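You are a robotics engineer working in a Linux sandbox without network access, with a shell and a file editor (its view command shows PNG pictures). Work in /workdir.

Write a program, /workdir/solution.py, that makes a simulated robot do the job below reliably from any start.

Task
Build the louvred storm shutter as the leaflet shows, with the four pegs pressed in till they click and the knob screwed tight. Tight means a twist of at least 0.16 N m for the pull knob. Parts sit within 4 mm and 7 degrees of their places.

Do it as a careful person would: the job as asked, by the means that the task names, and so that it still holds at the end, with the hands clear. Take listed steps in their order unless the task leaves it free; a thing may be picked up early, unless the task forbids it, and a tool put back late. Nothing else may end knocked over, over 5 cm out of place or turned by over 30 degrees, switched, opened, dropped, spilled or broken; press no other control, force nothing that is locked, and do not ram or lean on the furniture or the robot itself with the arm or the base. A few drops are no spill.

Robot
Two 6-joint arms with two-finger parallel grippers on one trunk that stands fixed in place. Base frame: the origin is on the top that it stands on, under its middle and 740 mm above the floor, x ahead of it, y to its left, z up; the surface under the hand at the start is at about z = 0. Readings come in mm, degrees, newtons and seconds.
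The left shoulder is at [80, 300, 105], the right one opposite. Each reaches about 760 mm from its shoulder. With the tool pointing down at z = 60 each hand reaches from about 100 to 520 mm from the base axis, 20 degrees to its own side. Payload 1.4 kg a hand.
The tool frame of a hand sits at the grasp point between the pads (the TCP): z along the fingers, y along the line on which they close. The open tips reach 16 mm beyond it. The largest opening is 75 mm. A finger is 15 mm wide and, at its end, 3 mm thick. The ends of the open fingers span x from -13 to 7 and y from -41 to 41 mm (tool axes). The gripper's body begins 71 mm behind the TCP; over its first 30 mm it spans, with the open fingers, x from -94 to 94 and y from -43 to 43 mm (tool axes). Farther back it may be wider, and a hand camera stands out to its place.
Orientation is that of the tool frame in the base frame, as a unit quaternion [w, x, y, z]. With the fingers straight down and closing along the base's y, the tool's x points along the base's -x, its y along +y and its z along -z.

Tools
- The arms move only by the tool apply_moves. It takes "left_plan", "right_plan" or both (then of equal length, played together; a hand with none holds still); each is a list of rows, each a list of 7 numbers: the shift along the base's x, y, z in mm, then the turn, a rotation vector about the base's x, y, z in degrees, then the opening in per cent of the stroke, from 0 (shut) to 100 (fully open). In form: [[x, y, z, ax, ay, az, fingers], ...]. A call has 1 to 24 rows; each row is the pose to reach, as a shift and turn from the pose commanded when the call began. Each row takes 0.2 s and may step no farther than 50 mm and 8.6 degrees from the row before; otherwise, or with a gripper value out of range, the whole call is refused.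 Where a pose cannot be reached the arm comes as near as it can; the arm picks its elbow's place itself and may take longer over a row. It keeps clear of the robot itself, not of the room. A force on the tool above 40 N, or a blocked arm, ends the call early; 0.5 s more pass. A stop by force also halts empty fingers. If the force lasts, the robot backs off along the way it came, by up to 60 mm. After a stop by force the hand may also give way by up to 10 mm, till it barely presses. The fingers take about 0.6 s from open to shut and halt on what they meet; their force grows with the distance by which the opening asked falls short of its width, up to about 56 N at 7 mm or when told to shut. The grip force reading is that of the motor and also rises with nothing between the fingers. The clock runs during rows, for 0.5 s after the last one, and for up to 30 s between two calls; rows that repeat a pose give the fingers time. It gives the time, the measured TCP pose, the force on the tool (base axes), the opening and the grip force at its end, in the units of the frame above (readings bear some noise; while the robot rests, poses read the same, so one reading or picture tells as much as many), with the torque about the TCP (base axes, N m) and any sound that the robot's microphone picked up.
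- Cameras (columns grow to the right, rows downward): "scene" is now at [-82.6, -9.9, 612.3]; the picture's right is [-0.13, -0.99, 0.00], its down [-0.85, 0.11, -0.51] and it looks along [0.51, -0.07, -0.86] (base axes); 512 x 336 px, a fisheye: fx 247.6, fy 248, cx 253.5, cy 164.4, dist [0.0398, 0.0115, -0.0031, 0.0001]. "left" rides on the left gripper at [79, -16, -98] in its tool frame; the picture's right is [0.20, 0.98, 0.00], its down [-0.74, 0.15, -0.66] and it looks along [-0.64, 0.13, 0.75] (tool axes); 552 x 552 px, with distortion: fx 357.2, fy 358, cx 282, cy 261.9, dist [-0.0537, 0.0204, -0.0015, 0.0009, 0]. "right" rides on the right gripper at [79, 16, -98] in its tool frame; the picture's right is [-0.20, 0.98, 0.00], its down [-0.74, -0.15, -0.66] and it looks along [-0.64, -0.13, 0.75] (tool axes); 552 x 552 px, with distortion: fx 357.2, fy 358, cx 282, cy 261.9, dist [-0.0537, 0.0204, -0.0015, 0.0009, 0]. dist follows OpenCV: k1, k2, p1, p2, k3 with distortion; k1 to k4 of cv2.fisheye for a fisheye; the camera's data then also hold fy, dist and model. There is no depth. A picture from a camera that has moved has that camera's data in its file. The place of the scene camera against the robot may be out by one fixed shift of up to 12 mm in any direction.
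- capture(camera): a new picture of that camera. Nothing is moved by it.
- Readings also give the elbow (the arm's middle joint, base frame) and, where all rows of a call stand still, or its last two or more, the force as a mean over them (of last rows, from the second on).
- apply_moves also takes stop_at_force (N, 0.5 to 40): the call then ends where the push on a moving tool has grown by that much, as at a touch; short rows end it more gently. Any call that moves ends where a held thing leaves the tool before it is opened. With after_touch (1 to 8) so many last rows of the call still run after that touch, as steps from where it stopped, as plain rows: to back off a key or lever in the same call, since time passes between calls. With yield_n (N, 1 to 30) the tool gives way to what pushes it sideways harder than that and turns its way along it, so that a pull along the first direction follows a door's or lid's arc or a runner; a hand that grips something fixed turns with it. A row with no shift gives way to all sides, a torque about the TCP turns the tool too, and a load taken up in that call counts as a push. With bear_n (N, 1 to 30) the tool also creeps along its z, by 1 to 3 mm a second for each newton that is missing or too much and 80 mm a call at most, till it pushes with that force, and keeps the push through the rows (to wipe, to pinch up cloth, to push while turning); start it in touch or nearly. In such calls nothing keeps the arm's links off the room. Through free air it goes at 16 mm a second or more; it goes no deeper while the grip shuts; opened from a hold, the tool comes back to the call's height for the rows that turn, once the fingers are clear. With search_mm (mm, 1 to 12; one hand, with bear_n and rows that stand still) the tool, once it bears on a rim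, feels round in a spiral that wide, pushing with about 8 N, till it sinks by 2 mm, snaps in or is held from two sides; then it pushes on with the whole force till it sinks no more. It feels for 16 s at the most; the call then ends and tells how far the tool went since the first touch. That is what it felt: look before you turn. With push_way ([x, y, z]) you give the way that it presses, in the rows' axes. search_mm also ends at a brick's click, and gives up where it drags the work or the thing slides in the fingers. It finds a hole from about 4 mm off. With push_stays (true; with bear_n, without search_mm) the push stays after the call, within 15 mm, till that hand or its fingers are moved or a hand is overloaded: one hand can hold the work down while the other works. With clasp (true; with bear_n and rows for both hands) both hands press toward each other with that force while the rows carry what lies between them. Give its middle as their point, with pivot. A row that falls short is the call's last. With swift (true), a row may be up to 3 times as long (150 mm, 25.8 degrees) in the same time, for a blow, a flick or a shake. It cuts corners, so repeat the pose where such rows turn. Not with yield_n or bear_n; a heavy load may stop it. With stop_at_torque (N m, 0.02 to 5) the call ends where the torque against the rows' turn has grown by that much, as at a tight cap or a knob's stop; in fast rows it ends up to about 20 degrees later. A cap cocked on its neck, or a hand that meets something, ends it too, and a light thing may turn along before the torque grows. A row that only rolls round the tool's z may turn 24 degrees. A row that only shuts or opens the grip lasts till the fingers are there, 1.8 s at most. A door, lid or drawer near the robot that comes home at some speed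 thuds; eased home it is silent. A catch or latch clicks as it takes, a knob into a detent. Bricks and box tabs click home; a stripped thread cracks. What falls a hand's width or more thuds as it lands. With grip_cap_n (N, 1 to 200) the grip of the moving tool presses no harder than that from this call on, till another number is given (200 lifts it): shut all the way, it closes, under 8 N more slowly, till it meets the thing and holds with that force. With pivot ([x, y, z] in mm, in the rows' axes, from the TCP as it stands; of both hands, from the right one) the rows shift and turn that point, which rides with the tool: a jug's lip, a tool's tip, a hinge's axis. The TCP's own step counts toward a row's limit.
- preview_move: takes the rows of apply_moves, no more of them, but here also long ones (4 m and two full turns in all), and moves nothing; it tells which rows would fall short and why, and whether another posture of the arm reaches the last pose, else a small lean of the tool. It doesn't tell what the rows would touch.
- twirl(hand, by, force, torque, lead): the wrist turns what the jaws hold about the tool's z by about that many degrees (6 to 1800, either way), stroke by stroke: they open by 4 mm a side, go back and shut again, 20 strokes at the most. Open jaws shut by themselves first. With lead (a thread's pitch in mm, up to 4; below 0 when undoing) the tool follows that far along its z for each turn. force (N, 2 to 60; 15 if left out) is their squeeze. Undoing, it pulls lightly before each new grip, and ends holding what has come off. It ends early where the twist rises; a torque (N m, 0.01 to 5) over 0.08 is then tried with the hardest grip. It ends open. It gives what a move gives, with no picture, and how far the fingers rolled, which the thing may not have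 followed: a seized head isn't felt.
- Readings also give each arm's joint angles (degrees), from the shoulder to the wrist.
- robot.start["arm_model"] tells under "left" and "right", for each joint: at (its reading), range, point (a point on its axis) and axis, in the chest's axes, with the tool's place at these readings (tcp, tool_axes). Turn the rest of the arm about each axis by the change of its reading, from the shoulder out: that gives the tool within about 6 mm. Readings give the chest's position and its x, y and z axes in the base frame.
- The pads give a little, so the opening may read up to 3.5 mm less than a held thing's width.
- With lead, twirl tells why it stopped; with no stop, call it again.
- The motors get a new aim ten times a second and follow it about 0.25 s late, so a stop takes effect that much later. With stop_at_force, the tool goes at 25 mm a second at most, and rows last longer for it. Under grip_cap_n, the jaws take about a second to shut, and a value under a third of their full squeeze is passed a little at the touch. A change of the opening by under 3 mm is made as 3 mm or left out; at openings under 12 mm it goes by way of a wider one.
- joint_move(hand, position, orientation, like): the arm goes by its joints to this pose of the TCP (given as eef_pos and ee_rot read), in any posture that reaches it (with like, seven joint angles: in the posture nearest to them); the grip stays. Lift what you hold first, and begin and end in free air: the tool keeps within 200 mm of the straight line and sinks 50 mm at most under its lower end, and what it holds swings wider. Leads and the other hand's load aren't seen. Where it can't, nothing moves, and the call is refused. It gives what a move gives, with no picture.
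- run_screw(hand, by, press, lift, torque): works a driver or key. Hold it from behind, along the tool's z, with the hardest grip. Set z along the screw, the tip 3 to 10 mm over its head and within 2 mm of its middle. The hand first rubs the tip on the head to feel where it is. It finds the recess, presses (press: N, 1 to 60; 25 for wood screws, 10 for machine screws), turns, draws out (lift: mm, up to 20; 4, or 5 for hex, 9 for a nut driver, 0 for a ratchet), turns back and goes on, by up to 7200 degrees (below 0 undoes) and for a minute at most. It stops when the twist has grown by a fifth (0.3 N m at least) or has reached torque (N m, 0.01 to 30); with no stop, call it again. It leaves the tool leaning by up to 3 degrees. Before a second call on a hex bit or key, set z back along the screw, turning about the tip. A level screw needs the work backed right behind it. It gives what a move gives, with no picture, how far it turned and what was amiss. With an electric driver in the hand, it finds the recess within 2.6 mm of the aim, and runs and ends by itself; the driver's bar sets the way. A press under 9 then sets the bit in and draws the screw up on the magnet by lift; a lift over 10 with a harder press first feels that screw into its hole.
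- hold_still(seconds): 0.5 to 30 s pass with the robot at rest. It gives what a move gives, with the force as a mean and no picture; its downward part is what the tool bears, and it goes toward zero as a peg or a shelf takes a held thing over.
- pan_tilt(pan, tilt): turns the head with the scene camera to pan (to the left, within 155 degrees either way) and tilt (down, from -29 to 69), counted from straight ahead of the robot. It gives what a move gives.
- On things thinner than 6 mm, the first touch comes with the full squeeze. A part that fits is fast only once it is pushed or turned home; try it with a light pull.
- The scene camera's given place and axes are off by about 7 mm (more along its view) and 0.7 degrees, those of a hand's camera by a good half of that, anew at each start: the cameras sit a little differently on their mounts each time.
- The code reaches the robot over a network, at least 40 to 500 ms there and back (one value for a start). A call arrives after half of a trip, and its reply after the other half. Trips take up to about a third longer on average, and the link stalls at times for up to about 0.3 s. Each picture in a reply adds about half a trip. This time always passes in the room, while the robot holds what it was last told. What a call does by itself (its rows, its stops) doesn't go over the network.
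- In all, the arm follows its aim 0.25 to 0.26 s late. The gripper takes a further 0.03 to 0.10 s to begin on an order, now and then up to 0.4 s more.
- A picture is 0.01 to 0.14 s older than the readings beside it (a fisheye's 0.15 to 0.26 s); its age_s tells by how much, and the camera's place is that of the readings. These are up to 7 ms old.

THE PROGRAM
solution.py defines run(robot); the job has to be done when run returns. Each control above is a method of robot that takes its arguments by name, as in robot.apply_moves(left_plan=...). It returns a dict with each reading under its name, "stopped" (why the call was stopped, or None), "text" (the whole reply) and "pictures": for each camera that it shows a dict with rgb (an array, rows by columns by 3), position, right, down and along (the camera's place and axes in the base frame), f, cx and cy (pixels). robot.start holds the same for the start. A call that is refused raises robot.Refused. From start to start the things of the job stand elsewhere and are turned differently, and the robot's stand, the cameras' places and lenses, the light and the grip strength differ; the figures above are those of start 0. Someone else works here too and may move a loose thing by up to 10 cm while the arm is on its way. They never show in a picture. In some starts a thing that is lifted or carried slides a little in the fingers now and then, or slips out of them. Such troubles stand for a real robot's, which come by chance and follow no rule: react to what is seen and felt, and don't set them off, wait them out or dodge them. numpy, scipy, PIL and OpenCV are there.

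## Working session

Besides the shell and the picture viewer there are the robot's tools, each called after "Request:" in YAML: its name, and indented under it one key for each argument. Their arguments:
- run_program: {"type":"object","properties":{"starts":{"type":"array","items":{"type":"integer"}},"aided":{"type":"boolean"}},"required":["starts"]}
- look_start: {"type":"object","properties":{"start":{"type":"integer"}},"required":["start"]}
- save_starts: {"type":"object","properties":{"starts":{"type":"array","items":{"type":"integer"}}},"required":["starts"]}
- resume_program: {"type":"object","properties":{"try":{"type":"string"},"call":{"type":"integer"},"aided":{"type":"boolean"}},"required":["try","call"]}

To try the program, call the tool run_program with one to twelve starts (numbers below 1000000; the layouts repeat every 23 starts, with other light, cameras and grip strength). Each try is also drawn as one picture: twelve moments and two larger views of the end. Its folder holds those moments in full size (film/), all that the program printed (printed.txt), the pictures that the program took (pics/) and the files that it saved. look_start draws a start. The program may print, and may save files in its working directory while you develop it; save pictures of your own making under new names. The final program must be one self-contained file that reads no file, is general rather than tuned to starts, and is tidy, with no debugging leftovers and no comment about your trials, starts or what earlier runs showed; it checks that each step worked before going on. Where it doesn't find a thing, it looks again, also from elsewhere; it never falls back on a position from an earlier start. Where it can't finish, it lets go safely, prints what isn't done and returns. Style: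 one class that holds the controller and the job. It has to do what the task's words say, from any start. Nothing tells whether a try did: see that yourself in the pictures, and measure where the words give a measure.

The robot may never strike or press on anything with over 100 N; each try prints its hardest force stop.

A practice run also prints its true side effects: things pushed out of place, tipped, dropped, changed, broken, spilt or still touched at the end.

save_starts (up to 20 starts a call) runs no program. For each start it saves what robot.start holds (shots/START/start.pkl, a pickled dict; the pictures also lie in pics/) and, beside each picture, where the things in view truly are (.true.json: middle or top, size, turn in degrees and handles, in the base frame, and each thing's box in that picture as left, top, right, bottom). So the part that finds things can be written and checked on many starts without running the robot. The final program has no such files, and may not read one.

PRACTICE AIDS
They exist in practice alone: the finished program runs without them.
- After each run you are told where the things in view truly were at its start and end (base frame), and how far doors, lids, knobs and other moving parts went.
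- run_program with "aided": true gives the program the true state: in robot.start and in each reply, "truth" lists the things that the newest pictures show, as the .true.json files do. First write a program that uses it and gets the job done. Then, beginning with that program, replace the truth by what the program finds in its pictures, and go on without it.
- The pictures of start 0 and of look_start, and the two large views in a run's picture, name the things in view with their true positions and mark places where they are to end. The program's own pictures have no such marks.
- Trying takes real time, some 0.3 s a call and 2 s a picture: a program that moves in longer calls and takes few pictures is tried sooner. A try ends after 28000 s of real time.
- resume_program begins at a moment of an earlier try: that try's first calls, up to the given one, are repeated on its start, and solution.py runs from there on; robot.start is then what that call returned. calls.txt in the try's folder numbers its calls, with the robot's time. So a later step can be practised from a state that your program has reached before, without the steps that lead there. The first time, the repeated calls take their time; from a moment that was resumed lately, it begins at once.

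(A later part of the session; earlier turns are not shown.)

```bash
cd /workdir/dev; cat p8_build.py; echo ------; cat dbg.py
```

```text
    # ------------------------------------------------------------ seating the parts

    def sight(self, arm, strict=True):
        """Measures the load against the frame; gives whether the frame was made out."""
        picture = self.photograph(arm)
        if not self.see_load(arm, picture) and strict:
            raise Setback(f"the {arm.hand} camera does not make out the {arm.load.shape.name} in the hand")
        return self.see_frame(arm, picture) is not None

    def line_up(self, arm, goal, tolerance):
        """Brings the load to the goal by eye; a fine approach follows a coarse one, which has to show the frame."""
        seen = tolerance < 2
        for count in range(6):
            seen |= self.sight(arm)
            corners = arm.load.shape.corners
            miss = np.linalg.norm(apply(arm.load.pose, corners) - apply(goal, corners), axis=1).max()
            print('  miss', round(miss, 1), gap(arm.load.pose, goal))
            self.settle(arm, goal @ inverse(arm.hold), min(max(tolerance / 2, 0.8), 2))
            if length(gap(arm.load.pose, goal)[:3]) > 10:
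                break
            if seen and miss < tolerance + 0.4 * count:
                return
        raise Setback(f"the {arm.load.shape.name} does not line up")

    def lower(self, arm, goal, up, pace=0.25):
        """Takes the load to the goal, and gives by how much it stays short of it."""
        self.glide(arm, goal @ inverse(arm.hold), pace, free=False)
        print('  lowered', gap(goal, arm.load.pose))
        return (arm.load.pose[:3, 3] - goal[:3, 3]) @ up

    def deepest(self, arm, home, up, opening, least):
        """How far short of home the load has to be let go, for the fingers to open freely."""
        room = self.room(arm)
        return next((short for short in np.arange(least, 20, 0.5)
                     if room.clearance(arm.joints(shift(up * short) @ home @ inverse(arm.hold)), opening) > 1), 20)

    def leave(self, arm, seat, opening):
        """Lets the load go in its seat."""
        seat.part = arm.load
        self.let_go(arm, opening)

    def gauge(self, arm, part, doubt):
        """Measures a part against the frame; gives whether it was made out."""
        picture = self.photograph(arm)
        self.see_frame(arm, picture)
        return self.measure(arm, picture, part, doubt) is not None

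    def inspect(self, seat, arm=None):
        """Measures the part in the seat, if need be from other sides; one that is too far off counts as loose.

        A peg that is not to be made out is left for the fingers to find.
        """
        part, doubt = seat.part, SEATED[seat.kind][0]
        for view in range(4):
            if view or arm is None:
                arm = self.face(part.bounds(), 200 if part.shape.round else 280) or arm or self.arms[0]
            if self.gauge(arm, part, spread(seat.home, *doubt) + part.doubt(2.5 * view + 0.1)):
                print('  seated', seat.misfit(part))
                if seat.holds(part):
                    return
                if view:
                    break
        else:
            if seat.kind is PEG and part.sure:
                return
            self.lose(part)
        seat.part, seat.done = None, False
        raise Setback(f"the {part.shape.name} is not in its seat")

    def insert_slat(self, arm, seat, goal):
        """Dips one end of the slat between the rails and draws it against its rail, so that the other end clears."""
        slat, up = arm.load, seat.up
        home = seat.home @ inverse(seat.pose) @ goal
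        under = -home[:3, 1] * np.sign(home[2, 1])

        def staged(end, short, ahead, lean, sink):
            return nudged(home, np.append(short * up + ahead * end + sink * under, lean * cross(up, end)))

        ends = np.outer([1, -1], home[:3, 0] * np.sign(inverse(arm.hold)[0, 3]))
        end = min(ends, key=lambda end: self.ease(arm, staged(end, 72, -3, 5, 1) @ inverse(arm.hold)) - end @ ends[0] / 2)
        self.travel(arm, arm.joints(staged(end, 72, -3, 5, 1) @ inverse(arm.hold)))
        for _ in range(3):
            self.line_up(arm, staged(end, 68, -3, 5, 1), 6)
            for stage in ((56, -3, 5, 1), (56, 5.5, 5, 1), (46, 4, 0, 1.5), (30, 0.5, 0, 0.5)):
                self.lower(arm, staged(end, *stage), up, 0.2)
            self.sight(arm, self.fussy)
            shorts = (apply(slat.pose @ inverse(home), home[:3, 3] + 98 * ends) - home[:3, 3]) @ up
            print('  now', gap(home, slat.pose), shorts)
            if shorts.max() < 39:
                break
            self.lower(arm, staged(end, 68, 0, 0, 0), up)
        else:
            raise Setback("the slat does not go into its slots")
        self.lower(arm, shift(up * self.deepest(arm, home, up, 12, 8)) @ home, up)
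        self.leave(arm, seat, 14)
        slat.pose = home
        self.rise(arm, 50 * up)

    def lay_strip(self, arm, seat, goal):
        """Sets the strip's near end down, draws it against the end rail, and then lowers the far end."""
        strip, home = arm.load, seat.home @ inverse(seat.pose) @ goal
        near = home[:3, 0] * np.sign(inverse(arm.hold)[0, 3])
        inward = unit((self.frame.pose[:3, 3] - home[:3, 3]) * [1, 1, 0])
        heel = shift(home[:3, 3] + 147 * near - 6 * Z)

        def staged(rise, ahead, aside, lean):
            return shift(rise * Z + ahead * near + aside * inward) @ heel @ turn(cross(Z, near) * lean) @ inverse(heel) @ home

        self.travel(arm, arm.joints(staged(40, -5, 3, 3) @ inverse(arm.hold)))
        for _ in range(3):
            self.line_up(arm, staged(18, -5, 3, 3), 3)
            for stage in ((1.5, -5, 3, 3), (1.5, 4, 2.5, 3), (2, 3.5, 2.5, -0.7), (2, 2, 0.3, -0.7)):
                self.lower(arm, staged(*stage), Z, 0.15)
            self.sight(arm, self.fussy)
            ends = apply(strip.pose @ inverse(home), heel[:3, 3] - np.outer([0, 294], near))
            print('  now', gap(home, strip.pose), ends[:, 2])
            if ends[:, 2].max() < RAIL_TOP - 2.3:
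                break
            self.lower(arm, staged(18, 0, 3, 3), Z)
        else:
            raise Setback("the cover strip does not go down between the rails")
        self.leave(arm, seat, 28)
        strip.pose = home
        self.glide(arm, shift(45 * Z + 25 * near) @ arm.pose(), 0.5)

    def see_strip(self, arm, seat):
        """Measures the strip under a peg's seat; it lies loose, and a peg may drag it aside."""
        strip, picture = seat.beneath[0].part, self.photograph(arm)
        self.see_frame(arm, picture)
        for loose, share in ((2, 0.7), (10, 0.75), (2, 0.55)):
            if self.measure(arm, picture, strip, spread(strip.pose, [0.8, 0.7 * loose, 0.2], [0.2, 0.05, 0.2 * loose]), share):
                break
        print('  offset', seat.offset())

    def pecks(self, arm):
        """Level shifts at which to try for a hole; most lie along the camera's view, where it judges worst."""
        across = arm.pose()[:3, 1] * [1, 1, 0]
        return PECKS @ [cross(across, Z), across]

    def find_hole(self, arm, home, short):
        """With the peg through the strip, feels for the frame's hole; if in doubt, it ends where that should be."""
        for peck in [*self.pecks(arm)[:7], 0 * Z]:
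            self.settle(arm, shift(peck + Z * 16) @ home @ inverse(arm.hold), 0.8)
            self.lower(arm, shift(peck + Z * short) @ home, Z, 0.08)
            self.sight(arm, False)
            print('  in hole', short, gap(home, arm.load.pose))
            if arm.load.pose[2, 3] - home[2, 3] < max(PEG_STARTED, short + 1.5):
                return

    def start_peg(self, arm, seat, goal):
        """Feeds the peg through the strip's hole, pecking round if need be, and stands it in the frame's."""
        peg, home = arm.load, seat.home @ inverse(seat.pose) @ goal
        self.travel(arm, arm.joints(shift(Z * 60) @ home @ inverse(arm.hold)))
        self.line_up(arm, shift(Z * 42) @ home, 8)
        self.clicked = False
        for peck in self.pecks(arm):
            self.see_strip(arm, seat)
            peck += seat.offset()
            self.line_up(arm, shift(peck + Z * 30) @ home, 1.2)
            stuck = self.lower(arm, shift(peck + Z * 15) @ home, Z, 0.08)
            if stuck < 4 or stuck < 8 and self.lower(arm, shift(peck + Z * 12) @ home, Z, 0.08) < 6:
                break
            self.lower(arm, shift(peck + Z * 28) @ home, Z)
        else:
            raise Setback("the peg does not find the strip's hole")
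        self.find_hole(arm, home, self.deepest(arm, home, Z, 24, 8))
        self.leave(arm, seat, 28)
        peg.pose, below = shift(Z * 10) @ home, seat.beneath[0]
        below.part.pose = below.home
        self.glide(arm, shift(Z * 15) @ arm.pose() @ shift(-30 * Z), 0.4)

    def best_press(self, seat):
        """How best to press a peg: (arm, grasp, tool pose, by how much each joint is led for each newton)."""
        options, least, best = [], math.inf, None
        for arm in self.arms:
            room = self.room(arm, [seat.part])
            for roll, grasp in itertools.product(ROLLS, PEG_PRESSES):
                T = seat.home @ roll @ grasp.pose
                effort = self.effort(arm, room, T, [35 * Z], 30)
                if effort < math.inf:
                    levers = np.degrees(carried(seat.home[:3, 3] - T[:3, 3]) @ jacobian(arm.hand, arm.joints(T)))[2]
                    give = np.degrees(-levers / 1000 / arm.STIFFNESS)
                    options.append((effort + 6 * np.abs(give[3:]).sum() + angle(T[:3, 2], -Z) / 10, arm, grasp, T, give))
        for effort, arm, grasp, T, give in sorted(options, key=lambda option: option[0]):
            if effort < least:
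                effort += self.balks_at(arm, arm.joints(T) + np.outer([0, 15, 26], give), 16) @ [10, 4]
                if effort < least:
                    least, best = effort, (arm, grasp, T, give)
        if best is None:
            raise Setback("no hand can press the peg")
        print('  press with', best[0].hand, least, min(option[0] for option in options), angle(best[2][:3, 2], -Z), best[0].joints(best[2]))
        return best

    def press_peg(self, seat):
        """Takes the peg's head from above and presses it straight down, harder and harder till it clicks."""
        arm, grasp, T, give = self.best_press(seat)
        peg, arm.opening = seat.part, 30
        self.travel(arm, arm.joints(shift(40 * Z) @ T))
        self.see_strip(arm, seat)
        if not seat.holds(peg):
            seat.part = None
            raise Setback("the peg stands beside the strip")
        self.gauge(arm, peg, spread(peg.pose, 1, 2))
        proud = seat.misfit(peg)[2]
        print('  proud', proud, gap(seat.home, peg.pose))
        self.glide(arm, shift(Z * proud) @ T)
        self.settle(arm, shift(Z * proud) @ T)
        self.close_on(arm, peg, grasp)
        print('  width', arm.width)
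        if proud > PEG_STARTED:
            seat.part, home = None, pose_of(seat.home[:3, 3], peg.pose[:3, 0], Z)
            self.find_hole(arm, home, 8)
            seat.part, T = peg, home @ inverse(arm.hold)
        arm.load = None
        for newtons in range(4, 29, 3):
            height, clicked = gap(T, arm.pose())[2], self.clicked
            q, lead = arm.joints(shift(Z * (height - 1)) @ T), newtons * give
            self.sweep(arm, [q + arm.lag(q, np.sign(lead) * (np.abs(lead) > 0.1)) + lead], 0.2)
            print('  press', newtons, gap(T, arm.pose()), self.last[arm.hand + '_wrist_force'])
            if clicked or gap(T, arm.pose())[2] < -7:
                break
        self.sweep(arm, [arm.q], 0.5)
        self.grip(arm, 30)
        self.glide(arm, shift(35 * Z) @ T, free=False)
        if not self.clicked and (self.fussy or proud > 1):
            arm.barred.append(arm.joints(T))
            raise Setback("the peg has not clicked")
        peg.pose = seat.home
        if self.gauge(arm, peg, spread(peg.pose, [1, 1, 3], 1)) and seat.misfit(peg)[2] > 3.5 and self.fussy:
            raise Setback("the peg stands proud")
        print('  seated', seat.misfit(peg))

    def stroke(self, arm, seat):
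        """The longest run of tool poses, 5 degrees apart, by which the arm can turn the knob on its stud."""
        upright = pose_of(seat.home[:3, 3] + KNOB_GRIP * Z, arm_base(arm.hand) - seat.home[:3, 3], -Z)
        tools, room = upright @ fan(Z, range(-150, 151, 5)), self.room(arm, self.all_of(KNOB))
        free = [self.effort(arm, room, T, [6 * Z], 44) < math.inf for T in tools]
        runs = [[n for n, _ in run] for usable, run in itertools.groupby(enumerate(free), lambda each: each[1]) if usable]
        tools = tools[max(runs, key=len, default=[])]
        ends = np.flatnonzero(self.ease(arm, shift(35 * Z) @ tools) < math.inf)
        return tools[ends[0]:ends[-1] + 1] if len(ends) else tools[:0]

    def roll(self, arm, tools, height, free=False):
        """Takes the tool through these poses, raised by the height; gives the torque then felt about the vertical."""
        reply = self.follow(arm, [arm.joints(shift(height * Z) @ T) for T in tools], free=free)
        return abs(reply[arm.hand + "_torque"][2])

    def start_knob(self, arm, seat, goal):
        """Sets the knob on its stud, turns it back to find the thread, and then gives it a first turn."""
        knob, tools = arm.load, self.stroke(arm, seat)
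        if len(tools) < 10:
            raise Setback("the hand has no room to turn the knob")
        first = int(np.argmin(self.ease(arm, shift(35 * Z) @ tools) - tools[:, :3, 0] @ self.frame.pose[:3, 1]))
        home = pose_of(seat.home[:3, 3], (tools[first] @ arm.hold)[:3, 0], Z)
        self.make_way(arm, arm.joints(tools, rough=True))
        self.travel(arm, arm.joints(shift(Z * 35) @ home @ inverse(arm.hold)))
        self.line_up(arm, shift(Z * 25) @ home, 8)
        self.line_up(arm, shift(Z * 14) @ home, 1.2)
        for peck in 1.2 * np.array([0 * X, 0 * X, X, -X, Y, -Y]):
            self.settle(arm, shift(peck + Z * 11) @ home @ inverse(arm.hold), 0.6)
            self.lower(arm, shift(peck + Z * 3) @ home, Z, 0.08)
            self.sight(arm, self.fussy)
            print('  on stud', gap(home, knob.pose))
            if knob.pose[2, 3] - home[2, 3] < 7.5:
                break
        else:
            raise Setback("the knob does not find its stud")
        turns = tools @ inverse(tools[first]) @ home @ inverse(arm.hold)
        self.roll(arm, turns[first::-1], 4)
        self.roll(arm, turns, 3.5)
        self.leave(arm, seat, 44)
        knob.pose = shift(Z * 5.5) @ home
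        self.glide(arm, shift(Z * 25) @ arm.pose())

    def screw_knob(self, seat):
        """Runs the knob down with a light grip that slips at the end, then turns it firmly till it is tight."""
        knob = seat.part
        arm, tools = max(((arm, self.stroke(arm, seat)) for arm in self.arms), key=lambda option: len(option[1]))
        if len(tools) < 10:
            raise Setback("no hand has room to turn the knob")
        arm.opening, before, friction, firm = 44, math.inf, 0.0, 0
        self.make_way(arm, arm.joints(tools, rough=True))
        self.travel(arm, arm.joints(shift(32 * Z) @ tools[0]))
        for _ in range(3600 // (5 * len(tools)) + 4):
            if not self.gauge(arm, knob, spread(seat.home, [0.3, 0.3, 1], 0.5)):
                raise Setback("the knob is not to be made out on its stud")
            height = seat.misfit(knob)[2]
            firm += firm > 0 or height < 2 and before - height < len(tools) / 180
            before = height
            self.settle(arm, shift(height * Z) @ tools[0], 2)
            self.grip(arm, 0, grip_cap_n=15 if not firm else 45 if firm < 3 else 200)
            for piece in np.array_split(np.arange(1, len(tools)), len(tools) // 3 if firm else 1):
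                twist = self.roll(arm, tools[piece], height - 0.5) - friction
                print('  twist', round(height, 2), firm, round(twist, 2), friction)
                if firm and twist > TIGHT:
                    break
            self.grip(arm, 44)
            felt = self.roll(arm, tools[piece[-1]::-1], height, free=True)
            friction = friction if firm else felt
            if firm and twist > TIGHT:
                self.rise(arm, 30 * Z)
                return
        raise Setback("the knob does not come tight")

    # ------------------------------------------------------------ the job

    def lay_out_seats(self):
        """The seats in the leaflet's order."""
        F, lean = self.frame.pose, turn(X * SLOT_LEAN)
        slats = [Seat(f"slat {n + 1}", SLAT, F @ shift([0, 102 - SLOT_PITCH * n, 23.9]) @ lean, (F @ lean)[:3, 2], 10, 62)
                 for n in range(SLAT.count)]
        strips = [Seat(f"cover strip {n + 1}", STRIP, F @ shift([x, 0, COMB_TOP + 6]) @ turn(Z * 90), Z, 5, 40, slats)
                  for n, x in enumerate((89.25, -89.25))]
        pegs = [Seat(f"peg {n + 1}", PEG, F @ shift(hole + 19.6 * Z), Z, 13, 45, [strips[n // 2]])
                for n, hole in enumerate(PEG_HOLES)]
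        self.seats = [*slats, *strips, *pegs, Seat("knob", KNOB, F @ shift([0, 159, RAIL_TOP + 14.8]), Z, 5, 35)]

    def recover(self, afresh):
        """After a setback: notes a part that was lost, gets the hands out of harm's way and, if asked, empties them."""
        for arm in self.arms:
            if arm.load and arm.width < arm.grasp.width - 4.5:
                self.lose(arm.load)
                arm.load = None
            with contextlib.suppress(Setback):
                if not arm.load and not arm.opening:
                    self.grip(arm, arm.width + 16)
            with contextlib.suppress(Setback):
                if arm.pose()[2, 3] < 100:
                    self.rise(arm, 50 * (Z if arm.load and arm.load.shape.round else steepest(arm.pose())))
            with contextlib.suppress(Setback):
                if arm.load and afresh:
                    self.set_aside(arm)

    def fill(self, seat):
        """Does one step of the leaflet, from whatever state an earlier attempt at it has left."""
        arm, idle = None, not any(arm.load for arm in self.arms)
        for below in seat.beneath:
            covered = any(above.part for above in self.seats if below in above.beneath)
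            if not below.done or idle and self.attempt > 3 and not covered:
                self.fill(below)
        if idle and seat.part is None:
            if seat.kind is PEG:
                self.see_strip(self.face(seat.home[None, :3, 3], 200) or self.arms[0], seat)
            seat.part = next(filter(seat.holds, self.candidates(seat.kind)), None)
        if seat.part is None:
            insert = {SLAT: self.insert_slat, STRIP: self.lay_strip, PEG: self.start_peg, KNOB: self.start_knob}[seat.kind]
            arm, goal = self.fetch(seat)
            insert(arm, seat, goal)
        self.inspect(seat, arm)
        if seat.kind is PEG:
            self.press_peg(seat)
        if seat.kind is KNOB:
            self.screw_knob(seat)
        seat.done = True

    def withdraw(self, arm):
        """Empties the hand and raises it clear of the work."""
        if arm.load:
            self.set_aside(arm)
        self.travel(arm, RAISED)

    def persist(self, step, *arguments, tries=12):
        """Does a step, taking stock after each setback; the later attempts put up with poorer pictures."""
        for count in range(1, tries + 1):
            self.attempt, self.fussy = count, count < 5
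            try:
                return step(*arguments)
            except Setback as setback:
                print(f"Setback: {setback}.")
                self.recover(afresh=count % 3 == 0)
                if count == tries:
                    raise

    def prepare(self):
        """Finds the frame and gets both arms to agree with it."""
        for arm in self.arms:
            self.reset_aim(arm)
        self.persist(self.survey)
        self.lay_out_seats()
        for arm in self.arms:
            self.persist(self.calibrate, arm)

    def build(self):
        """Follows the leaflet to its end, or says what is left undone."""
        try:
            self.prepare()
            for last, seat in zip(self.seats[:1] + self.seats, self.seats):
                if seat.kind is not last.kind:
                    self.persist(self.survey)
                if not seat.done:
                    self.persist(self.fill, seat)
            print("The shutter is built.")
        except Setback as setback:
            undone = ", ".join(seat.name for seat in self.seats if not seat.done)
            print(f"Not done, as {setback}: {undone or 'all steps'}.")
        for arm in self.arms:
            with contextlib.suppress(Setback):
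                self.persist(self.withdraw, arm, tries=4)
------


# ======== development only
import pickle, time, traceback, os
np.set_printoptions(precision=2, suppress=True, linewidth=170)
_print = print; LOG = []
def print(*a): LOG.append(' '.join(map(str, a)).replace('Setback:', 'SETBACK'))
import io, base64, zlib
class Counted:
    def __init__(s, robot, n=0): s.robot, s.calls, s.start, s.Refused = robot, n, robot.start, robot.Refused
    def __getattr__(s, name):
        f = getattr(s.robot, name)
        def call(**k): s.calls += 1; return f(**k)
        return call
def statics():
    d = {}
    for k, v in globals().items():
        if isinstance(v, Shape) or k in ('Arm', 'Thing', 'Seat', 'Place', 'Grasp'): d[k] = v
    return d
def dump(state):
    ids = {id(v): k for k, v in statics().items()}
    def conv(o):
        if id(o) in ids: return ('static', ids[id(o)])
        if isinstance(o, (Arm, Thing, Place, Grasp)):
            if id(o) not in seen: seen[id(o)] = len(objs); objs.append(None); objs[seen[id(o)]] = (type(o).__name__, conv(o.__dict__))
            return ('obj', seen[id(o)])
        if isinstance(o, dict): return ('dict', [(conv(k), conv(v)) for k, v in o.items()])
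        if isinstance(o, (list, tuple, set)): return (type(o).__name__, [conv(v) for v in o])
        return ('raw', o)
    seen, objs = {}, []; top = conv(state)
    return zlib.compress(pickle.dumps((top, objs)))
def undump(blob):
    top, objs = pickle.loads(zlib.decompress(blob)); S = statics(); made = [object.__new__(S[k]) for k, _ in objs]
    def conv(o):
        k, v = o
        return {'static': lambda: S[v], 'obj': lambda: made[v], 'dict': lambda: {conv(a): conv(b) for a, b in v}, 'raw': lambda: v,
                'list': lambda: [conv(a) for a in v], 'tuple': lambda: tuple(conv(a) for a in v), 'set': lambda: {conv(a) for a in v}}[k]()
    for m, (_, d) in zip(made, objs): m.__dict__.update(conv(d))
    return conv(top)
CK = None
class Dev(ShutterBuilder):
    def checkpoint(s, name):
        if not hasattr(s.robot, 'calls'): return
        state = {k: v for k, v in s.__dict__.items() if k not in ('robot', 'guard', 'grippers', 'outlooks', 'pic', 'last', 'seen')}
        open(f'ck_{s.robot.calls}_{name.replace(" ", "")}.bin', 'wb').write(dump(state))
    def fill(s, seat):
        s.checkpoint(seat.name); print(seat.name, f't{s.t:.0f} call{s.robot.calls}'); super().fill(seat)
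    def prepare(s):
        if not CK: super().prepare()
    def restore(s):
        s.__dict__.update(undump(base64.b64decode(CK))); s.robot.calls = CK_CALL; [x.__dict__.setdefault('real', x.sure) for x in s.things + s.mirages]; [x.__dict__.setdefault('trail', []) for x in s.arms]; [setattr(x, 'done', x.part is not None) for x in s.seats if not hasattr(x, 'done')]; s.balances = {k: v for k, v in s.balances.items() if len(v) == 3}
        for n, x in enumerate(s.seats):
            if not hasattr(x, 'beneath'): x.beneath = s.seats[:7] if x.kind is STRIP else [s.seats[7 + (n - 9) // 2]] if x.kind is PEG else ()
    n = 0; t = 0; truth = {}; store = []; texts = []; moves = []
    def take_readings(s, reply):
        s.t = reply['t']; s.last = reply; s.texts.append(reply['text'])
        return super().take_readings(reply)
    def photograph(s, arm):
        s.flush()
        data = s.robot.capture(camera=arm.hand)
        s.seen = data.get('truth', [])
        data = data['pictures'][arm.hand]
        p = Picture(data, arm.pose() @ arm.mount, s.balances.get(arm.hand)); s.balances[arm.hand] = p.balance
        s.n += 1; p.fits = []; p.tag = f'{s.n} {arm.hand[0]} t{s.t:.0f}'; s.pic = p
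        s.store.append(dict(n=s.n, hand=arm.hand, data=data, pose=p.pose, balance=p.balance, width=arm.width, tool=arm.pose(), q=arm.q, meas=[]))
        return p
    def play(s, arm, aims, **o):
        q0 = arm.q
        try: return super().play(arm, aims, **o)
        finally:
            extra = [l for l in s.last['text'].split('\n') if not l.startswith(('t:', 'left_', 'right_', 'chest', 'head')) and 'joints allow' not in l and 'stops so far' not in l]
            s.moves.append(f"t{s.t:.1f} {arm.hand[0]} rows{len(aims)} q{arm.q.round(1)} lead{(aims[-1] - arm.q).round(1)} p{arm.pose()[:3, 3].round(1)} F{s.last[arm.hand + '_wrist_force']} w{arm.width} {' '.join(extra)}")
            if extra: print('   TEXT', s.t, extra)
    def flush(s):
        p = getattr(s, 'pic', None)
        if p is None: return
        im = np.clip(p.rgb[..., ::-1] * 1.2, 0, 255).astype(np.uint8).copy()
        for f in p.fits:
            if hasattr(f, 'marks'):
                for x, g in zip(f.marks[0], f.marks[2]):
                    cv2.circle(im, tuple(np.round(np.clip(x, -999, 999) * 8).astype(int).tolist()), 8, (0, 255, 0) if g else (0, 0, 255), -1, cv2.LINE_AA, 3)
        if not p.fisheye: im = im[::-1, ::-1].copy()
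        cv2.putText(im, p.tag, (5, 24), 0, .9, (0, 255, 255), 2)
        cv2.imwrite(f'd{s.n:03d}.jpg', im); s.pic = None
    def measure(s, arm, picture, thing, doubt, *aa, **kw):
        g = thing.pose.copy(); c0 = picture.pose.copy(); t0 = time.process_time(); real = picture.fit; fits = []
        def spy(*a, **k): fits.append(real(*a, **k)); return fits[-1]
        picture.fit = spy; f = super().measure(arm, picture, thing, doubt, *aa, **kw); del picture.fit
        b = f or max(fits, key=Fit.worth); picture.fits.append(b); name = name_of(thing.shape)
        s.store[-1]['meas'].append(dict(name=name, guess=g, doubt=doubt, cam=c0, fit=b.pose, ok=f is not None, count=b.count, share=b.share))
        print(f'   #{s.n} {arm.hand[0]} {name}{"*" if thing is arm.load else ""} {"ok" if f else "NO"} n{b.count} {b.share:.2f}/{b.ends:.1f} x{len(fits)} d', gap(g, b.pose).round(1), f'{time.process_time() - t0:.1f}s')
        return f
    def settle(s, arm, goal, *a, **k):
        t = s.t; e = gap(arm.pose(), goal); ok = super().settle(arm, goal, *a, **k)
        if VERBOSE: print(f'   settle {arm.hand[0]} {ok} {s.t - t:.0f}s', e.round(1), '->', gap(arm.pose(), goal).round(1))
        return ok
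    def route(s, arm, goal, room, *a):
        t0 = time.process_time(); p = super().route(arm, goal, room, *a)
        if VERBOSE or p is None: print(f'   route {arm.hand[0]} t{s.t:.0f}', goal.round(), None if p is None else len(p), f'{time.process_time() - t0:.1f}s')
        return p
    def find_swivel(s, arm, picture):
        h = arm.hold; super().find_swivel(arm, picture)
        if h is not arm.hold: print('  SWIVEL', gap(h, arm.hold).round())
    def balks(s, arm, path, opening, **k):
        r = super().balks(arm, path, opening, **k); s.nb = getattr(s, 'nb', 0) + 1
        if r.any(): print('   balks', arm.hand[0], r.astype(int), np.round(path[-1]))
        return r
    def overview(s):
        s.flush(); p = super().overview(); s.n += 1; p.fits = []; p.tag = f'{s.n} scene t{s.t:.0f}'; s.pic = p
        return p
    def survey(s):
        super().survey()
        print('  survey', [(name_of(t.shape), t.pose[:2, 3].round().tolist()) for t in s.things if t.shape in (FRAME, STRIP, PEG, KNOB, RACK, BLOCK, REST, LEAFLET)])
    def best_plan(s, parts, seat):
        t0 = time.process_time(); part, chain = super().best_plan(parts, seat)
        gs = seat.kind.grasps
        print('  plan', '>'.join('@' + str(c.pose[:2, 3].round()) if isinstance(c, Place) else c[0].hand[0].upper() + str(gs.index(c[1]) if c[1] in gs else 'h') for c in chain), f't{s.t:.0f} {time.process_time() - t0:.1f}s')
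        return part, chain
    def forget(s, part):
        print('  forget', part.shape.name, part.pose[:3, 3].round()); super().forget(part)
    def look_at(s, point, distance, target=None):
        print('  look_at', point.round(), target and target.shape.name); super().look_at(point, distance, target)
def name_of(shape): return getattr(shape, 'name', '?')
VERBOSE = False
def run(robot):
    if CK and 'left_joint angles' not in robot.start: robot.start = robot.hold_still(seconds=0.5)
    d = Dev(Counted(robot))
    if CK: d.restore()
    try: d.build()
    except Exception: print(traceback.format_exc()[-500:])
    d.flush(); print('END t', d.t); open('log.txt', 'w').write('\n'.join(LOG) + '\n'); _print('\n'.join(l for l in LOG if not l.startswith('  '))[-36:])
    open('moves.txt', 'w').write('\n'.join(d.moves)); open('texts.txt', 'w').write('\n\n'.join(d.texts))
    pickle.dump(d.store, open('store.pkl', 'wb'))
```

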